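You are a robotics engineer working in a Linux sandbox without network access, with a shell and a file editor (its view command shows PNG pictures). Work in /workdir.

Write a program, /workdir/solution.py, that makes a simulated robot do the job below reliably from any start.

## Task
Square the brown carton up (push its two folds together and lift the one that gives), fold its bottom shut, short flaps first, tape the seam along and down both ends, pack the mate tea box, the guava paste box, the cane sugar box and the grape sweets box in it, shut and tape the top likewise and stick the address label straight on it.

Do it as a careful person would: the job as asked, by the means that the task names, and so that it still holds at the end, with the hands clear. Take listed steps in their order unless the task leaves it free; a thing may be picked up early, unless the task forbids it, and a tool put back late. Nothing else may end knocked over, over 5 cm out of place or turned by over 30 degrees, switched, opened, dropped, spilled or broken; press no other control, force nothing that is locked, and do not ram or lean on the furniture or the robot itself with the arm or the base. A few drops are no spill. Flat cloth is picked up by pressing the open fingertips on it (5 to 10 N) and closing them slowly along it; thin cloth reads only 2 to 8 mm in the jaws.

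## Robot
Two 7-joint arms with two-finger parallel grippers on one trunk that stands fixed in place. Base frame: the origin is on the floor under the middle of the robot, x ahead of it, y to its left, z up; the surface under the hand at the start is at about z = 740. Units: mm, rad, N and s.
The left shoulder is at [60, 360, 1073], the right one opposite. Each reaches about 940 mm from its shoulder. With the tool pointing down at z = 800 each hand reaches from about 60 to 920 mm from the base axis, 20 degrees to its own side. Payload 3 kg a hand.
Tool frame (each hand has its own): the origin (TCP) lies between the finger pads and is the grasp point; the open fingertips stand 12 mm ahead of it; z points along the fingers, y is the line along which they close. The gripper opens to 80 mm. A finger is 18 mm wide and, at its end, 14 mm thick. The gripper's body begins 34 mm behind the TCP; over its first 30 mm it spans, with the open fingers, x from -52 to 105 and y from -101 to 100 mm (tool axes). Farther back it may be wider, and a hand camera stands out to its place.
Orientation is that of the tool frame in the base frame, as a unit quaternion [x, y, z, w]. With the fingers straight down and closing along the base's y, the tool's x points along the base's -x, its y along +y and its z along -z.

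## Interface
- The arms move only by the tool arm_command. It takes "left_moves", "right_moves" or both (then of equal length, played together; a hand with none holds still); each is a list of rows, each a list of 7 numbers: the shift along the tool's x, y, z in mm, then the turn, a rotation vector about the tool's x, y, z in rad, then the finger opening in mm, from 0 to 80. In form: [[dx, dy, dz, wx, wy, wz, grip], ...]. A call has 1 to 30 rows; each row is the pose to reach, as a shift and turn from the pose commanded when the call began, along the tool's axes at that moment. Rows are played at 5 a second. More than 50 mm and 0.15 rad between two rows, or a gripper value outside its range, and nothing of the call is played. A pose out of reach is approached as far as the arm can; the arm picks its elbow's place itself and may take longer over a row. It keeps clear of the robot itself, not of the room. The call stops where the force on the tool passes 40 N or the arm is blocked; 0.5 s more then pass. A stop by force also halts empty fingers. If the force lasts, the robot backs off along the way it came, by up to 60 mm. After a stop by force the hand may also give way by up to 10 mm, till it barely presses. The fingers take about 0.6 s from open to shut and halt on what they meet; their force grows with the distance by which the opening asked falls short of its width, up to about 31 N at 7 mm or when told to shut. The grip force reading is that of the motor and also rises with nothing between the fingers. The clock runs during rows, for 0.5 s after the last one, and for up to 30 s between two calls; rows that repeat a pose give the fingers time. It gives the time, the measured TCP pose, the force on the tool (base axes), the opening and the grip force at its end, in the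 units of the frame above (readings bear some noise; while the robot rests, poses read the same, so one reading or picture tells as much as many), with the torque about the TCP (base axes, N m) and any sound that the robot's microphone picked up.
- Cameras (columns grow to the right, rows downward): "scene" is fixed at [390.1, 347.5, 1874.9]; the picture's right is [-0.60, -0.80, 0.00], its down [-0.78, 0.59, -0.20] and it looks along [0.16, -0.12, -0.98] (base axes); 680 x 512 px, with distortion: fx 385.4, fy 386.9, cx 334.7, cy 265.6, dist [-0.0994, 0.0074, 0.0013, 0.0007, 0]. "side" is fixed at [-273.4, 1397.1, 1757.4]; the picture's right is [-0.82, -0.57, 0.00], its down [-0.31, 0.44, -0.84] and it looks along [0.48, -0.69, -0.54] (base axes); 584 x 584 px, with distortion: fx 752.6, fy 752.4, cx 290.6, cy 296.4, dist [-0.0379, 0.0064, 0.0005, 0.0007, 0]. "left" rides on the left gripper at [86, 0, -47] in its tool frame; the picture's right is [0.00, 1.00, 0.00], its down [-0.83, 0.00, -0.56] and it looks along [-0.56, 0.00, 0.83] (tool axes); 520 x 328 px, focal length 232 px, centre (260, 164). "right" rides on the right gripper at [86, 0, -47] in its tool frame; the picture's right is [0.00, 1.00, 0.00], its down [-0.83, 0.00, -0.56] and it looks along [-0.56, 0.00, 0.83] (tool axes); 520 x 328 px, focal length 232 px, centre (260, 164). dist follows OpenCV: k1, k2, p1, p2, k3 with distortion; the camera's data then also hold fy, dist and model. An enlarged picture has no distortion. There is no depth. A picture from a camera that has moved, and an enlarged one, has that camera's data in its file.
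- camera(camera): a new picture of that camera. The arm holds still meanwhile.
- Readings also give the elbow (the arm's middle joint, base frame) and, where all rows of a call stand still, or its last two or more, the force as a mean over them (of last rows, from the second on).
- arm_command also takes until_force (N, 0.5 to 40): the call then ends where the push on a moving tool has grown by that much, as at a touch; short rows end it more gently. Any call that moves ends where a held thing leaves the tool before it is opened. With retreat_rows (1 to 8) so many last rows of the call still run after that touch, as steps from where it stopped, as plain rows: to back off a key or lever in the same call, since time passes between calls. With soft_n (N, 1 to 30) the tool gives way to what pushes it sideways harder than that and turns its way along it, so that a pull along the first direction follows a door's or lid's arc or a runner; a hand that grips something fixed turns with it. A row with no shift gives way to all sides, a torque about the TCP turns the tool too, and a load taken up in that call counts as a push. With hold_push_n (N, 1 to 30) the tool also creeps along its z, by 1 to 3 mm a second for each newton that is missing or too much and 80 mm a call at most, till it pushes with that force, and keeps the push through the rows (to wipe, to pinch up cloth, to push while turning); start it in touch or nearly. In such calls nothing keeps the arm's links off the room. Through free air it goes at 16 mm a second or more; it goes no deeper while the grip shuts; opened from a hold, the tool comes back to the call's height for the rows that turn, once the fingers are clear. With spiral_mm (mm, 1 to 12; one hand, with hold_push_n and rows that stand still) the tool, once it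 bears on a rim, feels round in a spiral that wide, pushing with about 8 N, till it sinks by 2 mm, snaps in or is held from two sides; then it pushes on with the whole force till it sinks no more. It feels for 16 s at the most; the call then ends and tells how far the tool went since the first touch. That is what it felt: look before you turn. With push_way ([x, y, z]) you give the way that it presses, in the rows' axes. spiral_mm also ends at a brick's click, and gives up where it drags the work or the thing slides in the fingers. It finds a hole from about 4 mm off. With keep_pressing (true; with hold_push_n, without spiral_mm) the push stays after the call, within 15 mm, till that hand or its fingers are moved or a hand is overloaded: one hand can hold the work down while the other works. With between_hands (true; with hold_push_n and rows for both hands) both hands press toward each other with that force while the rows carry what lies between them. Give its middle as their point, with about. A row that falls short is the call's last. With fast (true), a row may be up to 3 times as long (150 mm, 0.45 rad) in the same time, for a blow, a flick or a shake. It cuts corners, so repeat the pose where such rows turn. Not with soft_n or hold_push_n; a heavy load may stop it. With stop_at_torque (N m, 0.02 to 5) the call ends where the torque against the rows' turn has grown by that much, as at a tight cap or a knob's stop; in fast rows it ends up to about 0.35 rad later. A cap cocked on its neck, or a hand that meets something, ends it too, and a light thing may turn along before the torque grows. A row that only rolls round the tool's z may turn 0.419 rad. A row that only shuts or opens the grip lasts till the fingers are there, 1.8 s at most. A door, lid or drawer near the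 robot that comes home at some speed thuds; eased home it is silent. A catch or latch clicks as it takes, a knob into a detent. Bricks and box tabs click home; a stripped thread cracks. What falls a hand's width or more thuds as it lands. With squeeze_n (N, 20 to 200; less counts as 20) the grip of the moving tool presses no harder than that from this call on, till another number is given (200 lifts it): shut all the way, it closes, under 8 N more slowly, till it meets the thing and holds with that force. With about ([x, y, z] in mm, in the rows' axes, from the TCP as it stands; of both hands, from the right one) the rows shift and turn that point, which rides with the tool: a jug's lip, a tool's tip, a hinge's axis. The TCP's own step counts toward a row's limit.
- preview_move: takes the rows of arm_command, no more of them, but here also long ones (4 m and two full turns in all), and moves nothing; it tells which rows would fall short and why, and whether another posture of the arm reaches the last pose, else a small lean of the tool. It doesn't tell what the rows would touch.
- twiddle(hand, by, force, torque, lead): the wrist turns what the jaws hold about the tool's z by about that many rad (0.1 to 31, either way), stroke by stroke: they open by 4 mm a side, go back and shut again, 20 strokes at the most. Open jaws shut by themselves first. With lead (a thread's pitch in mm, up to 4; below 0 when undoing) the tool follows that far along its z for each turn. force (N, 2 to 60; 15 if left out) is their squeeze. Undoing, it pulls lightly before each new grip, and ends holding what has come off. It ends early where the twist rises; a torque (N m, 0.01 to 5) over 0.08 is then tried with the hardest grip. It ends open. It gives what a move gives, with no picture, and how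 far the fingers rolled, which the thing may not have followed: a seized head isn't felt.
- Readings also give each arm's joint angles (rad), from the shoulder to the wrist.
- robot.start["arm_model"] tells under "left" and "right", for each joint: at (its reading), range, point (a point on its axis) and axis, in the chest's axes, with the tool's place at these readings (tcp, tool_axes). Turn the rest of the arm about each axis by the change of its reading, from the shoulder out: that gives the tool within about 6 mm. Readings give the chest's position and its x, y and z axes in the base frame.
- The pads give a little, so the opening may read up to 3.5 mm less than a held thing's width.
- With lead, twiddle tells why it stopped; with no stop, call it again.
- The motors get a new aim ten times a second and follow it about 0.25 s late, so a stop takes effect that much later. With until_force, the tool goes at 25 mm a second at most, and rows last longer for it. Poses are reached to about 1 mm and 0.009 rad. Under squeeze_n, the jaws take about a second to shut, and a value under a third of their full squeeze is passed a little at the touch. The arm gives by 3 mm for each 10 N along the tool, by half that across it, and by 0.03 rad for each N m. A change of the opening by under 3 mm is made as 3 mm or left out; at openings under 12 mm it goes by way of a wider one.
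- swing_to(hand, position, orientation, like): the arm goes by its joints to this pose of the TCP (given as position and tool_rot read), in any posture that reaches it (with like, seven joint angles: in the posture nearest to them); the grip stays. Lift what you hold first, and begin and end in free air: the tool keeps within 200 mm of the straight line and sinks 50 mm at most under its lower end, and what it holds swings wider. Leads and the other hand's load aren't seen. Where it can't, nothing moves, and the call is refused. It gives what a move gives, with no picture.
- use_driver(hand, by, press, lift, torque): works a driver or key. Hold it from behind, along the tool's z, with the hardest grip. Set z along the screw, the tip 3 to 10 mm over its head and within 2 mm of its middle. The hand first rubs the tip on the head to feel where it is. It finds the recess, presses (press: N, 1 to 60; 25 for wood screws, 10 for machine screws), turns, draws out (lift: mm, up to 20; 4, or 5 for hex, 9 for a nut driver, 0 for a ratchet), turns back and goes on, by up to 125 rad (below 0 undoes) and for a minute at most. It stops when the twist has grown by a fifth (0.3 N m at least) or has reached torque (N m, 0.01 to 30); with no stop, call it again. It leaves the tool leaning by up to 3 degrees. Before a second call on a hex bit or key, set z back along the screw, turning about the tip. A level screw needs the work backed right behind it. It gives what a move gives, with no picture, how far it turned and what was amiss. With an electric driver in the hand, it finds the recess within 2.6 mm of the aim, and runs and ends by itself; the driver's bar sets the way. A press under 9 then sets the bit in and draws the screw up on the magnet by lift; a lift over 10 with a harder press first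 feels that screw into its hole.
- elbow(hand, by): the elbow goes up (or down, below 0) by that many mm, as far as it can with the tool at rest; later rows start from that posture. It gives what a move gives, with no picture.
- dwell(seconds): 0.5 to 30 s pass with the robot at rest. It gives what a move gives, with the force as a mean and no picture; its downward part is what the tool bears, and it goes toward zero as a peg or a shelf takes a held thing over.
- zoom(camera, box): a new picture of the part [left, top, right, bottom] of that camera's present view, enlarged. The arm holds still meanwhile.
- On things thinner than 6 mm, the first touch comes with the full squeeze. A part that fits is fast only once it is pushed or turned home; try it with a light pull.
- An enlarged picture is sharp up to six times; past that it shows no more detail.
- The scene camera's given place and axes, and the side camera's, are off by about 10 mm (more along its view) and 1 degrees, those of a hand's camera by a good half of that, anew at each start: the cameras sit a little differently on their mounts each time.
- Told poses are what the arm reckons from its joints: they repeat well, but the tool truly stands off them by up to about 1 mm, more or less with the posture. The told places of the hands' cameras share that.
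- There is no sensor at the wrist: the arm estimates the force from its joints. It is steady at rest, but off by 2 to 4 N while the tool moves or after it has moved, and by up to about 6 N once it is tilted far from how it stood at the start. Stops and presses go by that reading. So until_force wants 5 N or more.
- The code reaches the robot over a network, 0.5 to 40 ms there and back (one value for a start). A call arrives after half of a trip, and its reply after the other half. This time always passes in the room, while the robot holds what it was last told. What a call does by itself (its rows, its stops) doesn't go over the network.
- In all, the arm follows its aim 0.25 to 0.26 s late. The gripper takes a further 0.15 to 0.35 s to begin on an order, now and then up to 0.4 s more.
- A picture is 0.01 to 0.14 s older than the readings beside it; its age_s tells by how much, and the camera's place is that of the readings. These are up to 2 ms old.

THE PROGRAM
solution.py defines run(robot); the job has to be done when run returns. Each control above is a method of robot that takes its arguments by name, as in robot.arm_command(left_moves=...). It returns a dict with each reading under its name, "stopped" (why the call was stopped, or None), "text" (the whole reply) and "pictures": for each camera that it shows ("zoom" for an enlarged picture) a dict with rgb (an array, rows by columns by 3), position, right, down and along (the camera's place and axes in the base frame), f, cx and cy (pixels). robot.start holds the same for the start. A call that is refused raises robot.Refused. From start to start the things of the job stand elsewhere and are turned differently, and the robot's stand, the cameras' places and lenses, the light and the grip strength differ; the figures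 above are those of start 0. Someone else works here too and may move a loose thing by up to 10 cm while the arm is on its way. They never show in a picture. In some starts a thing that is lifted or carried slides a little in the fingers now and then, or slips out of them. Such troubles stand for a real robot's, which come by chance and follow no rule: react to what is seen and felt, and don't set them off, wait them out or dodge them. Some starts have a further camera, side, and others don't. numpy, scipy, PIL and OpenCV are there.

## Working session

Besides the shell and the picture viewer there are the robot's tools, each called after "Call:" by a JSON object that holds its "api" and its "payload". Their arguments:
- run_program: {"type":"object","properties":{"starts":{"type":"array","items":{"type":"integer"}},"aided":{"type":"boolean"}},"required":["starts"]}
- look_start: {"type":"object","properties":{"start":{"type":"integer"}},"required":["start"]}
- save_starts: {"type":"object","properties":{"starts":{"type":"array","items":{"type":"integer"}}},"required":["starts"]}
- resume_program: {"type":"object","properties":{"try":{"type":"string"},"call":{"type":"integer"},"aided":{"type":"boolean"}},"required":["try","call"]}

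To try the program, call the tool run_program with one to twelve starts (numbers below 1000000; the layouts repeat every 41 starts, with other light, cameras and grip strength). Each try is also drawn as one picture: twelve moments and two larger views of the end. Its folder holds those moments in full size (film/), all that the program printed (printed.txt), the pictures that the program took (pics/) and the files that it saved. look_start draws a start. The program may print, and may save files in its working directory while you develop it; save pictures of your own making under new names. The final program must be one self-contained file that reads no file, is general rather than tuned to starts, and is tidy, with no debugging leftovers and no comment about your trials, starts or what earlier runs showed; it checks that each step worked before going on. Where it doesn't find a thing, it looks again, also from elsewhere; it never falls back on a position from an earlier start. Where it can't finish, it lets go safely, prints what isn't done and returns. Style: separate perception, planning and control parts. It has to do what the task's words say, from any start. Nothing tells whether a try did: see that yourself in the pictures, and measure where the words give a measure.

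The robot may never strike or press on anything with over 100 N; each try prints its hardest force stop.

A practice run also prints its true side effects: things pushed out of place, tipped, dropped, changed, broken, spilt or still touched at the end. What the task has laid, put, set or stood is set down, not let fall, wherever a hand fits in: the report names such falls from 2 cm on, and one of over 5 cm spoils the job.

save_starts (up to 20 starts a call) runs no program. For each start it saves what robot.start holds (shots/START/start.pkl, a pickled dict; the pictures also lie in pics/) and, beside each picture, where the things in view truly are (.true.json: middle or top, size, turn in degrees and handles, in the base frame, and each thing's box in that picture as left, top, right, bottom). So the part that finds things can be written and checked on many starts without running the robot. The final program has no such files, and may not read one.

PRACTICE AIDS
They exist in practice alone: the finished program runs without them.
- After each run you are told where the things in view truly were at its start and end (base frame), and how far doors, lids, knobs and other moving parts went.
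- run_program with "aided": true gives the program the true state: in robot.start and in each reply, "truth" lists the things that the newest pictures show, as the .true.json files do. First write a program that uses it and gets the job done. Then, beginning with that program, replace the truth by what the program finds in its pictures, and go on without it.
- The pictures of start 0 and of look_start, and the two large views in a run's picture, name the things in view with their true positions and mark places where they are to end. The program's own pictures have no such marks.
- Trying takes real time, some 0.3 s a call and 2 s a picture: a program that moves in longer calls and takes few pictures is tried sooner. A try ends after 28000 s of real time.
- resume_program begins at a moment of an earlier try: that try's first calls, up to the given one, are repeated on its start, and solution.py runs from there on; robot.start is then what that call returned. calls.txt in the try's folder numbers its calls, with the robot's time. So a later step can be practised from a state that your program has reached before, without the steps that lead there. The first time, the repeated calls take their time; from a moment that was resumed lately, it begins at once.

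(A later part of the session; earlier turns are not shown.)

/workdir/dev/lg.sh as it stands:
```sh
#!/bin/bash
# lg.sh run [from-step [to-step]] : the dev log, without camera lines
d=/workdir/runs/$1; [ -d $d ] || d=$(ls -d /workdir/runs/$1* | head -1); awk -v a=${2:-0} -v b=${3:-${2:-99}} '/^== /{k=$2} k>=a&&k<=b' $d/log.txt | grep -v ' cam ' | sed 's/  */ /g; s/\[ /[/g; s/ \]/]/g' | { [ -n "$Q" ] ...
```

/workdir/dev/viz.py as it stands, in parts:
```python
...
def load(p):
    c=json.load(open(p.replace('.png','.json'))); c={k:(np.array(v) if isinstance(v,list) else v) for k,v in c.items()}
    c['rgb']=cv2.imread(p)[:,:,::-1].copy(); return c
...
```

```bash
cd /workdir; W=200 dev/lg.sh 063_start6/ 9 12 | grep -vE "travel|rise|seek|look_from|preview|carton \[|sync"; cat runs/063_start6/calls.txt | sed -n 355,366p | cut -c1-300
```

```text
== 9 packing the mate tea box (after call 218)
 locate other [639.3 298.8 7.2] score 0.57 sup 0.97/142 mate tea box err[-0.7 1.8] 1.2
 locate other [638.6 297.2 6.5] score 0.00 sup 0.50/234 mate tea box err[-1.4 0.2] 0.5
#226 363s pack/take_box L[633 297 775] F[0.8 -0.6 1.8] w80 | C[714 16 802] y-90 t90 w89 bb=90 bt=-54 fb=90 ft=-54 lb=90 rb=90 
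#227 366s take_box/grip L[633 298 775] F[0.2 -0.6 1.8] w55 | C[714 16 802] y-90 t90 w89 bb=90 bt=-54 fb=90 ft=-54 lb=90 rb=90 
#228 367s pack/take_box L[633 298 820] F[0.2 -1.4 -2.1] w55 | C[714 16 802] y-90 t90 w89 bb=90 bt=-54 fb=90 ft=-54 lb=90 rb=90 
#230 371s put_in/bring L[620 15 1013] F[0.4 -1.3 -0.5] w55 | C[714 16 802] y-90 t90 w89 bb=90 bt=-54 fb=90 ft=-54 lb=90 rb=90 
#231 372s pack/put_in L[619 15 922] F[0.2 -0.7 0.5] w55 | C[714 16 802] y-90 t90 w89 bb=90 bt=-54 fb=90 ft=-54 lb=90 rb=90 
#232 378s put_in/reach_down L[621 -11 810] F[0.4 0.2 -0.5] w55 | C[714 16 803] y-90 t90 w89 bb=90 bt=-54 fb=90 ft=-54 lb=90 rb=90 
#233 380s put_in/reach_down L[624 -12 810] F[-0.3 0.2 -2.] w55 | C[714 16 802] y-90 t90 w89 bb=90 bt=-54 fb=90 ft=-54 lb=90 rb=90 stopped in row 6 (left hand): the arm was blocked (hand on something o
#234 382s put_in/grip L[625 -12 810] F[-0.8 -0.1 0.3] w62 | C[714 16 802] y-91 t90 w89 bb=90 bt=-54 fb=90 ft=-54 lb=90 rb=90 
#235 383s pack/put_in L[624 -12 848] F[0.7 -0.1 -2.] w62 | C[714 16 802] y-91 t90 w89 bb=90 bt=-54 fb=90 ft=-54 lb=90 rb=90 
#236 385s put_in/nudge L[620 25 825] F[1.3 -2.1 2.6] w62 | C[714 16 802] y-91 t90 w89 bb=90 bt=-54 fb=90 ft=-54 lb=90 rb=90 
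#237 387s put_in/nudge L[620 24 815] F[0.6 -2.2 1.6] w5 | C[714 16 802] y-91 t90 w89 bb=90 bt=-54 fb=90 ft=-54 lb=90 rb=90 
#238 390s put_in/nudge L[620 15 782] F[0.2 0.6 1.5] w0 | C[713 15 802] y-91 t90 w89 bb=90 bt=-54 fb=90 ft=-54 lb=90 rb=90 
#239 391s nudge/grip L[620 15 782] F[1.5 -0.3 3.1] w25 | C[713 15 802] y-91 t90 w89 bb=90 bt=-54 fb=90 ft=-54 lb=90 rb=90 
#240 392s nudge/grip L[619 15 782] F[0.2 -1.6 1.6] w45 | C[713 14 802] y-91 t90 w89 bb=90 bt=-54 fb=90 ft=-54 lb=90 rb=90 
#241 394s nudge/grip L[619 15 782] F[0.1 -1.5 1.4] w60 | C[713 9 802] y-91 t90 w89 bb=90 bt=-54 fb=90 ft=-54 lb=90 rb=90 
#242 395s nudge/grip L[619 15 781] F[0.9 -1.3 0.8] w70 | C[713 9 802] y-91 t90 w89 bb=90 bt=-54 fb=90 ft=-54 lb=90 rb=90 
#243 396s nudge/grip L[619 15 781] F[0.8 -1.4 0.2] w40 | C[712 10 802] y-90 t90 w89 bb=90 bt=-54 fb=90 ft=-54 lb=90 rb=90 
#244 399s put_in/leave_carton L[620 15 863] F[-0.6 -0.7 -0.1] w40 | C[712 10 802] y-90 t90 w89 bb=90 bt=-54 fb=90 ft=-54 lb=90 rb=90 
 inside mate tea box {'green': '0.046', 'red': '0.001', 'yellow': '0.238', 'purple': '0.000'} [('mate', [-7, -76, 766], 0, 0)]
 shows True
 locate green [630.8 -58.4 159.4] score 0.26 sup 0.23/35 mate tea box err[1.8 8.6] -20.6
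 find_box_inside -> None
== 10 packing the guava paste box (after call 255)
#256 412s swing/swing swing_to L[584 484 1131] F[0.5 0.2 0.2] w80 | C[712 10 802] y-90 t90 w89 bb=90 bt=-54 fb=90 ft=-54 lb=90 rb=90 
 locate other [625.1 383.8 166.7] score 0.68 sup 1.00/138 guava paste box err[0.1 1.8] -0.3
#259 418s swing/swing swing_to L[631 382 1130] F[-0.5 1. -0.6] w80 | C[712 10 802] y-90 t90 w89 bb=90 bt=-54 fb=90 ft=-54 lb=90 rb=90 
 locate other [624.8 382.9 168.] score 0.00 sup 0.51/234 guava paste box err[-0.2 0.9] 1.0
#263 424s pack/take_box L[631 383 771] F[-0.2 2.8 1.3] w80 | C[712 10 802] y-90 t90 w89 bb=90 bt=-54 fb=90 ft=-54 lb=90 rb=90 
#264 427s take_box/grip L[632 382 771] F[-0.3 2. 0.2] w52 | C[712 10 802] y-90 t90 w89 bb=90 bt=-54 fb=90 ft=-54 lb=90 rb=90 
#265 428s pack/take_box L[631 384 816] F[0.2 2. -2.9] w52 | C[712 10 802] y-90 t90 w89 bb=90 bt=-54 fb=90 ft=-54 lb=90 rb=90 
#267 433s put_in/bring L[693 296 1035] F[-0.4 0.6 -3.] w52 | C[712 10 802] y-90 t90 w89 bb=90 bt=-54 fb=90 ft=-54 lb=90 rb=90 
#268 437s put_in/bring L[618 9 1013] F[0.2 -1.7 -1.9] w52 | C[712 10 802] y-90 t90 w89 bb=90 bt=-54 fb=90 ft=-54 lb=90 rb=90 
#269 438s pack/put_in L[618 9 923] F[1. -1.1 -1.2] w52 | C[712 10 802] y-90 t90 w89 bb=90 bt=-54 fb=90 ft=-54 lb=90 rb=90 
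#270 444s put_in/reach_down L[618 17 798] F[-0.3 -2.1 -0.6] w52 | C[712 10 802] y-90 t90 w89 bb=90 bt=-54 fb=90 ft=-54 lb=90 rb=90 
#271 446s put_in/reach_down L[618 16 783] F[0.8 -1.6 4.5] w52 | C[712 10 802] y-90 t90 w89 bb=90 bt=-54 fb=90 ft=-54 lb=90 rb=90 
#272 448s put_in/grip L[618 16 784] F[0. -1.3 0.7] w60 | C[712 10 802] y-90 t90 w89 bb=90 bt=-54 fb=90 ft=-54 lb=90 rb=90 
#273 450s pack/put_in L[618 16 821] F[0.7 -1.8 -0.2] w60 | C[712 10 802] y-90 t90 w89 bb=90 bt=-54 fb=90 ft=-54 lb=90 rb=90 
#274 452s put_in/leave_carton L[618 10 862] F[0.5 -1.8 0.7] w60 | C[712 10 802] y-90 t90 w89 bb=90 bt=-54 fb=90 ft=-54 lb=90 rb=90 
 inside guava paste box {'green': '0.047', 'red': '0.118', 'yellow': '0.157', 'purple': '0.000'} [('mate', [-6, -76, 766], 0, 0), ('guav', [-12, 9, 761], 1, 0)]
 shows True
 locate red [623.8 5.7 180.4] score 0.65 sup 0.57/90 guava paste box err[0.8 -12.3] -0.6
 find_box_inside -> [-11.4 -3.6 760.6]
== 11 packing the cane sugar box (after call 285)
#286 462s swing/swing swing_to L[700 360 1130] F[0.1 -1.8 -0.1] w80 | C[712 10 802] y-90 t90 w89 bb=90 bt=-54 fb=90 ft=-54 lb=90 rb=90 
 locate other [902.5 259.9 90.4] score 0.94 sup 0.98/130 cane sugar box err[-0.5 2.9] 0.4
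#289 472s swing/swing swing_to L[873 258 1145] F[-0.3 1.9 -0.1] w80 | C[712 10 802] y-90 t90 w89 bb=90 bt=-54 fb=90 ft=-54 lb=90 rb=90 
 locate other [903.5 258.7 90.] score 0.00 sup 0.50/227 cane sugar box err[0.5 1.7] 0.0
#293 478s pack/take_box L[902 254 768] F[-0.4 3.2 -0.3] w80 | C[712 10 802] y-90 t90 w89 bb=90 bt=-54 fb=90 ft=-54 lb=90 rb=90 stopped in row 3 (left hand): the force on the tool changed by as much as
 SETBACK the fingers do not get round the cane sugar box
#294 479s _run_module_as_main/stand_back L[903 254 807] F[-0.9 1.8 -1.1] w80 | C[712 10 802] y-90 t90 w89 bb=90 bt=-54 fb=90 ft=-54 lb=90 rb=90 
#296 483s _run_module_as_main/stand_back R[614 -350 1169] F[0.3 0.6 -2.7] w80 | C[712 10 802] y-90 t90 w89 bb=90 bt=-54 fb=90 ft=-54 lb=90 rb=90 
#297 488s swing/swing swing_to L[615 199 1130] F[-0.4 -0.2 -0.2] w80 | C[712 10 802] y-90 t90 w89 bb=90 bt=-54 fb=90 ft=-54 lb=90 rb=90 
== 11 packing the cane sugar box (after call 301)
 locate other [902.2 259.6 90.2] score 0.93 sup 0.94/123 cane sugar box err[-0.8 2.6] 0.2
#305 500s swing/swing swing_to L[873 257 1145] F[-1.9 2.7 0.2] w80 | C[712 10 802] y-90 t90 w89 bb=90 bt=-54 fb=90 ft=-54 lb=90 rb=90 
 locate other [903.3 258.5 90.2] score 0.00 sup 0.51/230 cane sugar box err[0.3 1.5] 0.2
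#309 506s pack/take_box L[902 254 768] F[-1. 2. 6.4] w80 | C[712 10 802] y-90 t90 w89 bb=90 bt=-54 fb=90 ft=-54 lb=90 rb=90 
#310 509s take_box/grip L[902 254 765] F[0.7 2.5 7.4] w56 | C[712 10 802] y-90 t90 w89 bb=90 bt=-54 fb=90 ft=-54 lb=90 rb=90 
#311 510s pack/take_box L[902 254 807] F[-0.3 2.3 -2.9] w54 | C[712 10 802] y-90 t90 w89 bb=90 bt=-54 fb=90 ft=-54 lb=90 rb=90 
#313 515s put_in/bring L[617 9 1013] F[0.2 -0.2 -2.5] w54 | C[712 10 802] y-90 t90 w89 bb=90 bt=-54 fb=90 ft=-54 lb=90 rb=90 
#314 516s pack/put_in L[617 9 923] F[-0.8 -1.8 -2.7] w54 | C[712 10 802] y-90 t90 w89 bb=90 bt=-54 fb=90 ft=-54 lb=90 rb=90 
#315 521s put_in/reach_down L[617 9 820] F[0.8 -0.4 -0.2] w54 | C[712 10 802] y-90 t90 w89 bb=90 bt=-54 fb=90 ft=-54 lb=90 rb=90 
#316 524s put_in/reach_down L[618 8 808] F[1.6 -1.7 0.6] w53 | C[712 10 802] y-90 t90 w89 bb=90 bt=-54 fb=90 ft=-54 lb=90 rb=90 stopped in row 9 (left hand): the force on the tool changed by as much a
#317 525s put_in/grip L[617 10 808] F[2.2 -1.6 0.5] w58 | C[712 10 802] y-90 t90 w89 bb=90 bt=-54 fb=90 ft=-54 lb=90 rb=90 
#318 527s pack/put_in L[617 9 847] F[0.3 -0.4 -0.8] w58 | C[712 10 802] y-90 t90 w89 bb=90 bt=-54 fb=90 ft=-54 lb=90 rb=90 
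#319 528s put_in/leave_carton L[616 10 862] F[1.2 -0.1 0.] w58 | C[712 10 802] y-90 t90 w89 bb=90 bt=-54 fb=90 ft=-54 lb=90 rb=90 
 inside cane sugar box {'green': '0.055', 'red': '0.007', 'yellow': '0.275', 'purple': '0.000'} [('mate', [-6, -76, 766], 0, 0), ('guav', [-12, 9, 761], 1, 0), ('cane', [-15, 1, 793], -3, 0)]
 shows True
 locate yellow [621.1 22.6 -3.3] score 0.77 sup 0.63/115 guava paste box err[-1.9 4.6] -4.3
 locate yellow [624. 21.3 177.1] score 0.80 sup 0.71/124 guava paste box err[1. 3.3] -3.9
 find_box_inside -> [-11.3 12.1 758.6]
#331 538s swing/swing swing_to L[617 8 1130] F[1.1 -1.7 -0.6] w80 | C[712 10 802] y-90 t90 w89 bb=90 bt=-54 fb=90 ft=-54 lb=90 rb=90 
#334 542s pack/rearrange L[617 9 924] F[-0.6 -0.3 1.2] w72 | C[712 10 802] y-90 t90 w89 bb=90 bt=-54 fb=90 ft=-54 lb=90 rb=90 
#335 548s rearrange/reach_down L[617 22 790] F[-0.1 0.8 3.8] w72 | C[712 10 802] y-90 t90 w89 bb=90 bt=-54 fb=90 ft=-54 lb=90 rb=90 
#336 549s rearrange/reach_down L[618 22 790] F[1. -0.3 2.3] w72 | C[712 10 802] y-90 t90 w89 bb=90 bt=-54 fb=90 ft=-54 lb=90 rb=90 stopped in row 2 (left hand): the force on the tool changed by as muc
#337 551s pack/rearrange L[618 9 783] F[0.6 0.7 4.9] w72 | C[712 10 802] y-90 t90 w89 bb=90 bt=-54 fb=90 ft=-54 lb=90 rb=90 
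#338 553s rearrange/grip L[618 11 783] F[1.6 0.8 6.] w55 | C[712 10 802] y-90 t90 w89 bb=90 bt=-54 fb=90 ft=-54 lb=90 rb=90 
#339 554s rearrange/grip L[618 11 784] F[0.6 -0.8 0.3] w62 | C[712 10 802] y-90 t90 w89 bb=90 bt=-54 fb=90 ft=-54 lb=90 rb=90 
#340 556s pack/rearrange L[617 9 821] F[1. -2. -0.4] w62 | C[712 10 802] y-90 t90 w89 bb=90 bt=-54 fb=90 ft=-54 lb=90 rb=90 
#341 558s rearrange/leave_carton L[617 9 863] F[-0.1 -1.1 -1.] w62 | C[712 10 802] y-90 t90 w89 bb=90 bt=-54 fb=90 ft=-54 lb=90 rb=90 
 inside cane sugar box {'green': '0.041', 'red': '0.008', 'yellow': '0.299', 'purple': '0.000'} [('mate', [-6, -81, 766], 0, 0), ('guav', [-13, 1, 761], 1, 0), ('cane', [-14, 0, 793], -3, 0)]
 shows True
 locate yellow [622.6 10.2 -2.5] score 0.76 sup 0.65/104 guava paste box err[-0.4 0.2] -3.5
 locate yellow [625.7 12.6 177.3] score 0.81 sup 0.50/75 guava paste box err[2.7 2.6] -3.7
 find_box_inside -> [-12.9 1.1 792.6]
== 12 packing the grape sweets box (after call 352)
#353 568s swing/swing swing_to L[699 425 1131] F[0.8 -0.8 -1.] w80 | C[712 10 802] y-90 t90 w89 bb=90 bt=-54 fb=90 ft=-54 lb=90 rb=90 
 locate other [775.3 325.2 1.2] score 0.52 sup 0.71/96 grape sweets box err[0.3 2.2] 0.2
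 locate other [777.6 324.7 1.4] score 0.00 sup 0.50/217 grape sweets box err[2.6 1.7] 0.4
#360 578s pack/take_box L[782 325 769] F[-0.9 3. 1.] w80 | C[712 10 802] y-90 t90 w89 bb=90 bt=-54 fb=90 ft=-54 lb=90 rb=90 
#361 581s take_box/grip L[782 325 770] F[-0.5 2.7 0.7] w45 | C[712 10 802] y-90 t90 w89 bb=90 bt=-54 fb=90 ft=-54 lb=90 rb=90 heard: crack
#362 583s pack/take_box L[781 325 814] F[-0.3 2.9 -1.7] w45 | C[712 10 802] y-90 t90 w89 bb=90 bt=-54 fb=90 ft=-54 lb=90 rb=90 
#364 587s put_in/bring L[753 200 1003] F[0. 0.6 -0.2] w45 | C[712 10 802] y-90 t90 w89 bb=90 bt=-54 fb=90 ft=-54 lb=90 rb=90 
#365 592s put_in/bring L[617 9 1013] F[1.6 -1.7 -0.6] w45 | C[712 10 802] y-90 t90 w89 bb=90 bt=-54 fb=90 ft=-54 lb=90 rb=90 
#366 593s pack/put_in L[618 10 923] F[-0.3 -0.4 0.2] w45 | C[712 10 802] y-90 t90 w89 bb=90 bt=-54 fb=90 ft=-54 lb=90 rb=90 
#367 596s put_in/reach_down L[618 9 857] F[0.5 -0.3 -0.7] w45 | C[712 10 802] y-90 t90 w89 bb=90 bt=-54 fb=90 ft=-54 lb=90 rb=90 
#368 598s put_in/reach_down L[617 9 837] F[1.3 -2.5 -0.1] w45 | C[712 10 802] y-90 t90 w89 bb=90 bt=-54 fb=90 ft=-54 lb=90 rb=90 
#369 600s put_in/grip L[617 9 837] F[0.6 -2.2 0.8] w56 | C[712 10 802] y-90 t90 w89 bb=90 bt=-54 fb=90 ft=-54 lb=90 rb=90 
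#370 601s pack/put_in L[618 9 877] F[0.6 -1.4 -0.7] w56 | C[712 10 802] y-90 t90 w89 bb=90 bt=-54 fb=90 ft=-54 lb=90 rb=90 
#371 602s put_in/leave_carton L[618 9 877] F[0.7 -1.7 -0.7] w56 | C[712 10 802] y-90 t90 w89 bb=90 bt=-54 fb=90 ft=-54 lb=90 rb=90 
 inside grape sweets box {'green': '0.039', 'red': '0.010', 'yellow': '0.130', 'purple': '0.106'} [('mate', [-6, -81, 766], 0, 0), ('guav', [-12, 1, 761], 1, 0), ('cane', [-13, 0, 793], -3, 0), ('grap
 shows True
 locate purple [624.1 -3.5 -0.1] score 0.51 sup 0.51/91 grape sweets box err[1.1 -11.5] -0.1
 locate purple [630.6 -1.6 0.9] score 0.53 sup 0.46/72 grape sweets box err[7.6 -9.6] 0.9
 find_box_inside -> [-11.2 -12.2 823.6]
355 569.3 s camera
356 570.2 s preview_move
357 573.3 s arm_command
358 575.6 s arm_command
359 575.6 s camera
360 578.5 s arm_command
361 581.4 s arm_command
362 582.7 s arm_command
363 583.0 s preview_move
364 587.4 s arm_command
365 591.5 s arm_command
366 592.6 s arm_command
```

```bash
cd /workdir; cat src/42_moves.py | sed -n 200,372p; ls runs/063_start6 | head -100 | tr '\n' ' '
```

```text
GUN_ANGLES = {'pitch': (50, 30), 'right end': (62, 32), 'left end': (-87, -75)}


def gun_angles(kind, strength):
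    """The angle that suits a grip of some strength, then easier ones down to that for a strong grip."""
    weak, strong = GUN_ANGLES[kind]
    wanted = np.interp(strength, (18, 25), (weak, strong))
    return np.linspace(wanted, strong, 1 + int(np.ceil(abs(wanted - strong) / 6)))


def taping_pose(carton, along, height, slant):
    """The gun's roller over the seam, at a height from the shut flaps; it leads the hand by `slant`."""
    forward = vec(0, sin(slant), -cos(slant))
    rotation = np.c_[forward, np.cross(-X, forward), -X]
    roller = vec(0, along, carton.crease + 2 + height)
    return carton.ground @ frame(rotation, roller - rotation @ GUN_ROLLER) @ GUN_GRIP


def taping_course(carton):
    """The main poses of the taping."""
    end = HALF_LONG
    stations = ((-end - 40, -20, 32), (-end - 20, -45, 32), (-end, 17, 15), (end - 9, 8, -20),
                (end + 16, 6, -75), (end + 2, -48, -75), (end + 30, 60, -50), (0, 70, -20))
    return [taping_pose(carton, *station) for station in stations]


class Tipping:
    """Laying the carton on its far wall, squeezed between both hands at its ends."""

    OPENING = 36

    def __init__(self, carton):
        self.carton = carton
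        self.goal = lying_carton(*carry(carton.ground, (max(12, 585 - carton.frame[0, 3]), 0, 0))[:2],
                                 yaw_of(carton.ground), shut_behind=True)

    def hands(self, pose, gap):
        poses = {}
        for hand, side in SIDE.items():
            rotation = turn(Y, 62) @ np.c_[-Z, side * X, -side * Y] @ turn(Y, -6)
            poses[hand] = pose @ touching(rotation, vec(28 - HALF_SHORT, side * HALF_LONG, DEPTH / 2 - 36),
                                          side * Y, self.OPENING, gap)
        return poses

    def frames(self):
        own = carry(inverse(self.carton.frame), outline(self.carton.shape(), 2))
        end = self.goal.frame @ frame(turn(Y, 180))
        frames = [blend(self.carton.frame, end, share) for share in np.linspace(0, 1, 10)]
        return [raised(pose, TABLE + 14 - carry(pose, own)[:, 2].min()) for pose in frames] + [end]


PACKING_LEAN = 26.0              # lets the hand's camera pass over the near wall


def box_grasps(name, pose, rolls=(0,)):
    """The grasps across a box, with the hand leaning away from its camera.

    A hand that is rolled to one side reaches farther; the box then comes round between the closing fingers.
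    """
    top = BOXES[name][1][2] / 2
    return [pose @ planar(0, 0, heading) @ frame(pointing_down(0, -lean, roll), (6, 0, top - 3 - abs(roll) / 3))
            for roll in rolls for lean in (PACKING_LEAN, 18) for heading in (0, 180)]


def plan_box_pick(name, room, carton, arm):
    """The way to a box and, if the arm can go on from there without a change of posture, into the carton."""
    def rated(grasp):
        pick = [raised(grasp, 55), grasp]
        onward = [at_height(grasp, carton.crease + 150), *reaching_path(carton, 0, TABLE + 50)[::4]]
        gap = room.clearance(hand_points(pick, 80), [name], carton.shape())
        return [(min(gap, 6) / 10 + 2 * grasp[2, 2] + arm.best_track(path, room, carton.shape())[0] - penalty, path)
                for path, penalty in ((pick + onward, 0), (pick, 0.35))]

    for roll in (0, 8, 16, 24):
        options = [option for grasp in box_grasps(name, room.things[name], {roll, -roll}) for option in rated(grasp)]
        merit, path = max(options, key=lambda option: option[0])
        if merit > -np.inf:
            return path
    raise Setback(f'the {name} is out of reach')


def box_in_hand(box, grasp):
    """How a box sits in the hand once its sides lie flat against the pads."""
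    seen = inverse(grasp) @ box
    across = seen[:3, 1] * np.sign(seen[1, 1])
    return frame(cv2.Rodrigues(np.cross(across, Y))[0]) @ seen


def inside_pose(carton, roll, z):
    """The hand in the carton, which its body all but fills; each degree of roll swings the fingers 1 mm along y."""
    rotation = turn(X, -roll) @ pointing_down(0, -PACKING_LEAN)
    return carton.ground @ planar(0, 0, 180) @ frame(rotation, (18, 67 * rotation[1, 2], z))


def reaching_path(carton, roll, z):
    """The hand's way down into the carton, to a height or till its camera nears the flap."""
    stations = ((0, carton.crease + 150), (0, carton.crease + 60), (0, max(carton.crease - 6, z + 25)),
                (roll, z + 20), (roll, max(z, TABLE + 41)))
    return [inside_pose(carton, *station) for station in stations]


def packing_path(carton, name, in_hand, roll, floor):
    """The way down that leaves a box standing at the height `floor`."""
    lowest = carry(inside_pose(carton, roll, 0) @ in_hand, corners(BOXES[name][1]))[:, 2].min()
    return reaching_path(carton, roll, floor - lowest)


def nudging_path(carton, end):
    """The shut fingers go down beside a box; opening, they will slide it to that end of the carton."""
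    stations = ((-9 * end, TABLE + 85), (-9 * end, TABLE + 75), (-9 * end, TABLE + 45), (0, TABLE + 41))
    return [inside_pose(carton, *station) for station in stations]


def peering_pose(carton, z):
    """The left hand's camera straight over the carton."""
    return carton.ground @ frame(pointing_down(90, -20), (0, -62, z))


LABEL_PITCH = 52.0               # how far the fingers that take the label point down
LABEL_BITE = 11.0
LABEL_OPENING = 30


def label_rotation(camera):
    """Fingers ahead along x and down, one above the other, with the camera to the left (1) or right (-1)."""
    return turn(Y, LABEL_PITCH) @ np.c_[camera * Y, camera * Z, X]


def peeling_path(label, camera):
    """Hook the lower finger under the label's free end, bend that end up to the fingers' slope, and peel."""
    rotation, third = label_rotation(camera), LABEL[0] / 3
    ahead, up = rotation[:, 2], camera * rotation[:, 1]
    end = vec(-LABEL[0] / 2, 0, 0)
    hook = end + LABEL_BITE * ahead + (LABEL_OPENING / 2 - 4) * up
    pinch = end + third * X - (third - LABEL_BITE) * ahead
    points = [hook - 60 * ahead, hook - 25 * ahead, hook, pinch, pinch + (0, 0, 40), pinch + (-10, 0, 135)]
    return [label @ fingertips(rotation, point) for point in points]


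LABEL_PLACE = vec(-35, 0, 0)     # the label's middle on the carton's top


def laying_path(carton, camera):
    """Touch the hanging end of the label down, then lay the rest back along the seam."""
    rotation = turn(Z, 90) @ label_rotation(camera)
    stations = ((170, 190), (47, 150), (47, 100), (46, 80), (68, 58), (82, 39), (88, 26))
    return [carton.ground @ fingertips(rotation, LABEL_PLACE + (0, LABEL[0] / 2 - back, carton.crease + 2 + height))
            for back, height in stations]


def taping_yaw(y):
    """How a carton at this y has to be turned for the right arm to reach both of its ends with the gun."""
    return (y - 15) / 9


def plan_spot(room):
    """Where the carton stands for the work: in easy reach, and out of the way of all that is picked up."""
    picks = [[hand_points([grasp], 80) for grasp in box_grasps(name, room.things[name])] for name in BOXES]
    picks.append([hand_points([gun_grasp(room.things['gun'], room)], 50)])

    def merit(spot):
        carton = standing_carton(*spot, True, (-55, -55, 0, 0))
        bulk = placed(carton.ground, [span((-HALF_SHORT, HALF_SHORT), (-HALF_LONG, HALF_LONG), (TABLE, TABLE + 220)),
                                      span((-140, 140), (-110, 110), (carton.crease, carton.crease + 50))])
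        feet = carry(carton.ground, grid((-HALF_SHORT - 8, HALF_SHORT), (-HALF_LONG, HALF_LONG), (0,)))
        gaps = [room.clearance(outline(bulk, 12)), room.clearance(hand_points([long_flap_poses(carton, -60, 8)['left']], 80))]
        gaps += [max(distance_to(bulk, points).min() for points in options) for options in picks]
        return (np.minimum(gaps, 25).sum() + 3 * np.minimum(gaps, 8).sum() - 300 * np.sum(~room.on_table(feet))
                - abs(spot[0] - 575) / 4 - abs(spot[1] - 15) / 8)

    return max((vec(x, y, taping_yaw(y)) for x in range(545, 666, 15) for y in range(-75, 61, 15)), key=merit)


calls.txt film film.png fits.pkl log.txt pics printed.txt solution.py states.pkl v016_carton.jpg v021_carton.jpg v027_carton.jpg v051_carton.jpg v058_carton.jpg v070_carton.jpg v076_carton.jpg v086_carton.jpg v092_carton.jpg v101_carton.jpg v109_carton.jpg v112_red.jpg v116_red.jpg v166_carton.jpg v172_carton.jpg v183_carton.jpg v190_carton.jpg v202_carton.jpg v208_carton.jpg v218_carton.jpg v221_other.jpg v225_other.jpg v250_carton.jpg v255_green.jpg v258_other.jpg v262_other.jpg v280_carton.jpg v285_red.jpg v288_other.jpg v292_other.jpg v301_carton.jpg v304_other.jpg v308_other.jpg v325_carton.jpg v330_yellow.jpg v347_carton.jpg v352_yellow.jpg v355_other.jpg v359_other.jpg v377_carton.jpg v382_purple.jpg v388_carton.jpg v398_carton.jpg v404_carton.jpg v413_carton.jpg v421_carton.jpg v424_red.jpg v428_red.jpg v478_carton.jpg v478_white.jpg v481_white.jpg v487_white.jpg v516_carton.jpg v516_white.jpg v523_carton.jpg v523_white.jpg v526_white.jpg v532_white.jpg v560_carton.jpg v560_white.jpg v567_carton.jpg v567_white.jpg v570_white.jpg v576_white.jpg v605_carton.jpg v605_white.jpg 
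```

```bash
cd /workdir; python3 - <<'P'
import json,glob
for f in ['shots/6/pics/000_scene.true.json']:
    try: d=json.load(open(f))
    except Exception as e: print(e, glob.glob('shots/6/*'), glob.glob('shots/6/pics/*')); continue
    for o in (d['things'] if isinstance(d,dict) else d):
        if 'box' in o['name']: print(o)
P
grep -h "#233\|#293" runs/063_start6/log.txt | cut -c1-600; cat runs/063_start6/printed.txt; W=260 dev/lg.sh 063_start6/ 16 16 | grep -vE "rise|seek|look_from|carton \[|sync" | cut -c1-150 | head -60
```

```text
{'name': 'mate tea box', 'centre': [640.0, 297.0, 759.0], 'size': [100.0, 56.0, 38.0], 'yaw': 6.0, 'tilt': 0, 'foot_top_z': [740.0, 778.0], 'box': [188, 203, 231, 256]}
{'name': 'guava paste box', 'centre': [625.0, 382.0, 757.0], 'size': [95.0, 54.0, 34.0], 'yaw': -13.0, 'tilt': 0, 'foot_top_z': [740.0, 774.0], 'box': [150, 194, 199, 242]}
{'name': 'cane sugar box', 'centre': [903.0, 257.0, 755.0], 'size': [90.0, 52.0, 30.0], 'yaw': 90.0, 'tilt': 0, 'foot_top_z': [740.0, 770.0], 'box': [258, 120, 303, 160]}
{'name': 'grape sweets box', 'centre': [775.0, 323.0, 756.0], 'size': [95.0, 50.0, 32.0], 'yaw': 1.0, 'tilt': 0, 'foot_top_z': [740.0, 772.0], 'box': [209, 150, 250, 198]}
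#233 380s put_in/reach_down L[624 -12 810] F[-0.3  0.2 -2. ] w55 | C[714  16 802] y-90 t90 w89 bb=90 bt=-54 fb=90 ft=-54 lb=90 rb=90 stopped in row 6 (left hand): the arm was blocked (hand on something outside); the commanded pose is now the measured one
#293 478s pack/take_box L[902 254 768] F[-0.4  3.2 -0.3] w80 | C[712  10 802] y-90 t90 w89 bb=90 bt=-54 fb=90 ft=-54 lb=90 rb=90 stopped in row 3 (left hand): the force on the tool changed by as much as was asked; the commanded pose now lies on the row's line, as far along as the tool got
packing the cane sugar box: the fingers do not get round the cane sugar box
sticking the label on: the label is not on the carton
sticking the label on: the label is not on the carton
sticking the label on: the label is not on the carton
== 16 sticking the label on (after call 478)
 locate white [532.9 -76.9 90.1] score 0.22 sup 0.11/79 mate tea box err[-98.1 -2.9] 0.1
 find_label_on -> None
 locate white [610.6 -446.1 -2.4] score 0.82 sup 0.98/374 address label err[0.6 -1.1] 0.6
#483 797s park/travel L[439 570 1131] F[-0.6 0.5 1.1] w80 | C[714 8 802] y-90 t90 w89 bb=90 bt=90 fb=90 ft=90 lb=90 lt=93 rb=90 rt=94 
#484 800s swing/swing swing_to R[636 -441 1167] F[1.4 1.5 1.9] w80 | C[714 8 802] y-90 t90 w89 bb=90 bt=90 fb=90 ft=90 lb=90 lt=93 rb=90 rt=94 
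#485 801s peel_label/travel R[636 -442 1167] F[0.5 1.6 1.6] w30 | C[714 8 802] y-90 t90 w89 bb=90 bt=90 fb=90 ft=90 lb=90 lt=93 rb=90 rt=94 
#486 804s peel_label/travel R[694 -450 868] F[-0.1 1.5 -0.6] w30 | C[714 8 802] y-90 t90 w89 bb=90 bt=90 fb=90 ft=90 lb=90 lt=93 rb=90 rt=94 
 locate white [609.9 -445.7 177.3] score 0.00 sup 0.83/576 address label err[-0.1 -0.7] 0.3
#488 804s label/peel_label R[674 -449 842] F[1.5 1.9 4.3] w30 | C[714 8 802] y-90 t90 w89 bb=90 bt=90 fb=90 ft=90 lb=90 lt=93 rb=90 rt=94 
#489 807s label/peel_label R[671 -448 842] F[-0.9 0.8 1.6] w30 | C[714 8 802] y-90 t90 w89 bb=90 bt=90 fb=90 ft=90 lb=90 lt=93 rb=90 rt=94 stopped in 
#490 810s label/peel_label R[652 -448 844] F[0.4 2.2 -1.9] w30 | C[714 8 802] y-90 t90 w89 bb=90 bt=90 fb=90 ft=90 lb=90 lt=93 rb=90 rt=94 
#491 812s peel_label/grip R[652 -448 844] F[0.4 2.1 -1.9] w0 | C[714 8 802] y-90 t90 w89 bb=90 bt=90 fb=90 ft=90 lb=90 lt=93 rb=90 rt=94 
#492 816s label/peel_label R[664 -450 979] F[-0.4 1.5 0.4] w0 | C[714 8 802] y-90 t90 w89 bb=90 bt=90 fb=90 ft=90 lb=90 lt=93 rb=90 rt=94 
#495 821s lay_label/travel R[603 -112 1167] F[0.3 -1. -0.7] w0 | C[714 8 802] y-90 t90 w89 bb=90 bt=90 fb=90 ft=90 lb=90 lt=93 rb=90 rt=94 
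#496 822s lay_label/travel R[604 -112 1062] F[-0.3 -0.3 0.3] w0 | C[714 8 802] y-90 t90 w89 bb=90 bt=90 fb=90 ft=90 lb=90 lt=93 rb=90 rt=94 
#498 825s hold_carton/travel L[636 103 1129] F[-1.7 3.5 -1.8] w72 | C[714 8 802] y-90 t90 w89 bb=90 bt=90 fb=90 ft=90 lb=90 lt=93 rb=90 rt=94 
#499 827s hold_carton/travel L[636 103 933] F[-0.2 2.6 -1.6] w72 | C[714 8 802] y-90 t90 w89 bb=90 bt=90 fb=90 ft=90 lb=90 lt=93 rb=90 rt=94 
#500 829s lay_label/hold_carton L[636 103 879] F[-1. 1.8 8.6] w72 | C[714 8 802] y-90 t90 w89 bb=90 bt=90 fb=90 ft=90 lb=90 lt=93 rb=90 rt=94 
#501 831s lay_label/hold_carton L[636 103 879] F[-6.5 3.6 27.] w72 | C[714 8 802] y-90 t90 w89 bb=90 bt=90 fb=90 ft=90 lb=90 lt=93 rb=90 rt=94 
#502 835s label/lay_label R[604 11 973] F[-1.4 -0.5 0.3] w0 | C[714 8 802] y-90 t90 w89 bb=90 bt=90 fb=90 ft=90 lb=90 lt=93 rb=90 rt=94 
#503 840s label/lay_label R[604 -30 899] F[0.3 0.1 1.9] w0 | C[714 8 802] y-90 t90 w89 bb=90 bt=90 fb=90 ft=90 lb=90 lt=93 rb=90 rt=94 
#504 841s lay_label/grip R[604 -29 899] F[1.1 0. 1.7] w20 | C[714 8 802] y-90 t90 w89 bb=90 bt=90 fb=90 ft=90 lb=90 lt=93 rb=90 rt=94 
#505 844s label/lay_label R[603 -75 899] F[-1.1 0.4 -1.3] w20 | C[714 8 802] y-90 t90 w89 bb=90 bt=90 fb=90 ft=90 lb=90 lt=93 rb=90 rt=94 
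#506 845s label/lay_label R[604 -75 948] F[0.7 -0.3 -2.6] w20 | C[714 8 802] y-90 t90 w89 bb=90 bt=90 fb=90 ft=90 lb=90 lt=93 rb=90 rt=94 
#507 847s lay_label/release_carton L[636 103 938] F[0. 2. -1.7] w72 | C[714 8 802] y-90 t90 w89 bb=90 bt=90 fb=90 ft=90 lb=90 lt=93 rb=90 rt=94 
#510 851s park/travel L[441 571 1130] F[0.7 0.8 -0.9] w72 | C[714 8 802] y-90 t90 w89 bb=90 bt=90 fb=90 ft=90 lb=90 lt=93 rb=90 rt=94 
 locate white [522.4 -31.7 89.6] score 0.21 sup 0.20/138 cane sugar box err[-101.6 -38.7] 2.6
 find_label_on -> None
 SETBACK the label is not on the carton
#517 858s _run_module_as_main/stand_back L[619 197 1170] F[1. -0.4 0.7] w80 | C[714 8 802] y-90 t90 w89 bb=90 bt=90 fb=90 ft=90 lb=90 lt=93 rb=90 rt=9
#518 860s _run_module_as_main/stand_back R[618 -183 1170] F[1.1 0.5 -2.6] w80 | C[714 8 802] y-90 t90 w89 bb=90 bt=90 fb=90 ft=90 lb=90 lt=93 rb=90 rt
== 16 sticking the label on (after call 523)
 locate white [522.5 -31.2 90.6] score 0.21 sup 0.21/148 cane sugar box err[-101.5 -38.2] 3.6
 find_label_on -> None
 locate white [610.3 -446.3 -2.6] score 0.81 sup 1.00/386 address label err[0.3 -1.3] 0.4
#528 867s park/travel L[441 570 1130] F[0.4 0.8 -0.6] w80 | C[714 8 802] y-90 t90 w89 bb=90 bt=90 fb=90 ft=90 lb=90 lt=93 rb=90 rt=94 
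#529 870s swing/swing swing_to R[636 -442 1167] F[0.6 1.1 0.6] w80 | C[714 8 802] y-90 t90 w89 bb=90 bt=90 fb=90 ft=90 lb=90 lt=93 rb=90 rt=94 
#530 871s peel_label/travel R[636 -442 1167] F[0.8 1.4 0.6] w30 | C[714 8 802] y-90 t90 w89 bb=90 bt=90 fb=90 ft=90 lb=90 lt=93 rb=90 rt=94 
#531 874s peel_label/travel R[695 -451 868] F[-1.1 -0.3 -0.2] w30 | C[714 8 802] y-90 t90 w89 bb=90 bt=90 fb=90 ft=90 lb=90 lt=93 rb=90 rt=94 
 locate white [609.7 -445.6 177.4] score 0.00 sup 0.84/597 address label err[-0.3 -0.6] 0.4
#533 875s label/peel_label R[674 -449 842] F[1. 0.6 4.8] w29 | C[714 8 802] y-90 t90 w89 bb=90 bt=90 fb=90 ft=90 lb=90 lt=93 rb=90 rt=94 
#534 878s label/peel_label R[652 -448 844] F[0.6 0.1 0.8] w30 | C[714 8 802] y-90 t90 w89 bb=90 bt=90 fb=90 ft=90 lb=90 lt=93 rb=90 rt=94 
#535 879s peel_label/grip R[652 -448 844] F[0.5 0.1 0.8] w0 | C[714 8 802] y-90 t90 w89 bb=90 bt=90 fb=90 ft=90 lb=90 lt=93 rb=90 rt=94 
#536 884s label/peel_label R[662 -448 980] F[-0.2 1.6 -1.1] w0 | C[714 8 802] y-90 t90 w89 bb=90 bt=90 fb=90 ft=90 lb=90 lt=93 rb=90 rt=94 
#539 889s lay_label/travel R[602 -111 1167] F[0.5 -2.4 -1.3] w0 | C[714 8 802] y-90 t90 w89 bb=90 bt=90 fb=90 ft=90 lb=90 lt=93 rb=90 rt=94 
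#540 890s lay_label/travel R[602 -111 1062] F[0.1 -1.5 -0.3] w0 | C[714 8 802] y-90 t90 w89 bb=90 bt=90 fb=90 ft=90 lb=90 lt=93 rb=90 rt=94 
#542 893s hold_carton/travel L[639 104 1129] F[-0.3 2.8 -1.2] w72 | C[714 8 802] y-90 t90 w89 bb=90 bt=90 fb=90 ft=90 lb=90 lt=93 rb=90 rt=94 
#543 895s hold_carton/travel L[638 103 934] F[-0.8 2.3 -1.8] w72 | C[714 8 802] y-90 t90 w89 bb=90 bt=90 fb=90 ft=90 lb=90 lt=93 rb=90 rt=94 
#544 897s lay_label/hold_carton L[639 103 880] F[-2. 2.3 6.2] w72 | C[714 8 802] y-90 t90 w89 bb=90 bt=90 fb=90 ft=90 lb=90 lt=93 rb=90 rt=94 
#545 898s lay_label/hold_carton L[639 103 879] F[-7.1 3.4 21.4] w72 | C[714 8 802] y-90 t90 w89 bb=90 bt=90 fb=90 ft=90 lb=90 lt=93 rb=90 rt=94 
#546 903s label/lay_label R[602 12 973] F[-0.6 0.4 -0.4] w0 | C[714 8 802] y-90 t90 w89 bb=90 bt=90 fb=90 ft=90 lb=90 lt=93 rb=90 rt=94 
#547 907s label/lay_label R[602 -30 898] F[-0.2 -0.9 0.8] w0 | C[714 8 802] y-90 t90 w89 bb=90 bt=90 fb=90 ft=90 lb=90 lt=93 rb=90 rt=94 
#548 909s lay_label/grip R[603 -29 899] F[0. -0.5 0.6] w20 | C[714 8 802] y-90 t90 w89 bb=90 bt=90 fb=90 ft=90 lb=90 lt=93 rb=90 rt=94 
#549 911s label/lay_label R[602 -74 898] F[-0.2 2.5 -1.3] w20 | C[714 8 802] y-90 t90 w89 bb=90 bt=90 fb=90 ft=90 lb=90 lt=93 rb=90 rt=94 
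#550 913s label/lay_label R[602 -74 948] F[0.9 0.5 -1.6] w20 | C[714 8 802] y-90 t90 w89 bb=90 bt=90 fb=90 ft=90 lb=90 lt=93 rb=90 rt=94 
#551 915s lay_label/release_carton L[638 104 940] F[1.7 1.8 -1.5] w72 | C[714 8 802] y-90 t90 w89 bb=90 bt=90 fb=90 ft=90 lb=90 lt=93 rb=90 rt=94 
#554 919s park/travel L[441 570 1130] F[0.4 1.2 1.2] w72 | C[714 8 802] y-90 t90 w89 bb=90 bt=90 fb=90 ft=90 lb=90 lt=93 rb=90 rt=94 
 locate white [533.8 -76.8 89.8] score 0.21 sup 0.11/77 mate tea box err[-98.2 -2.8] -0.2
 find_label_on -> None
```

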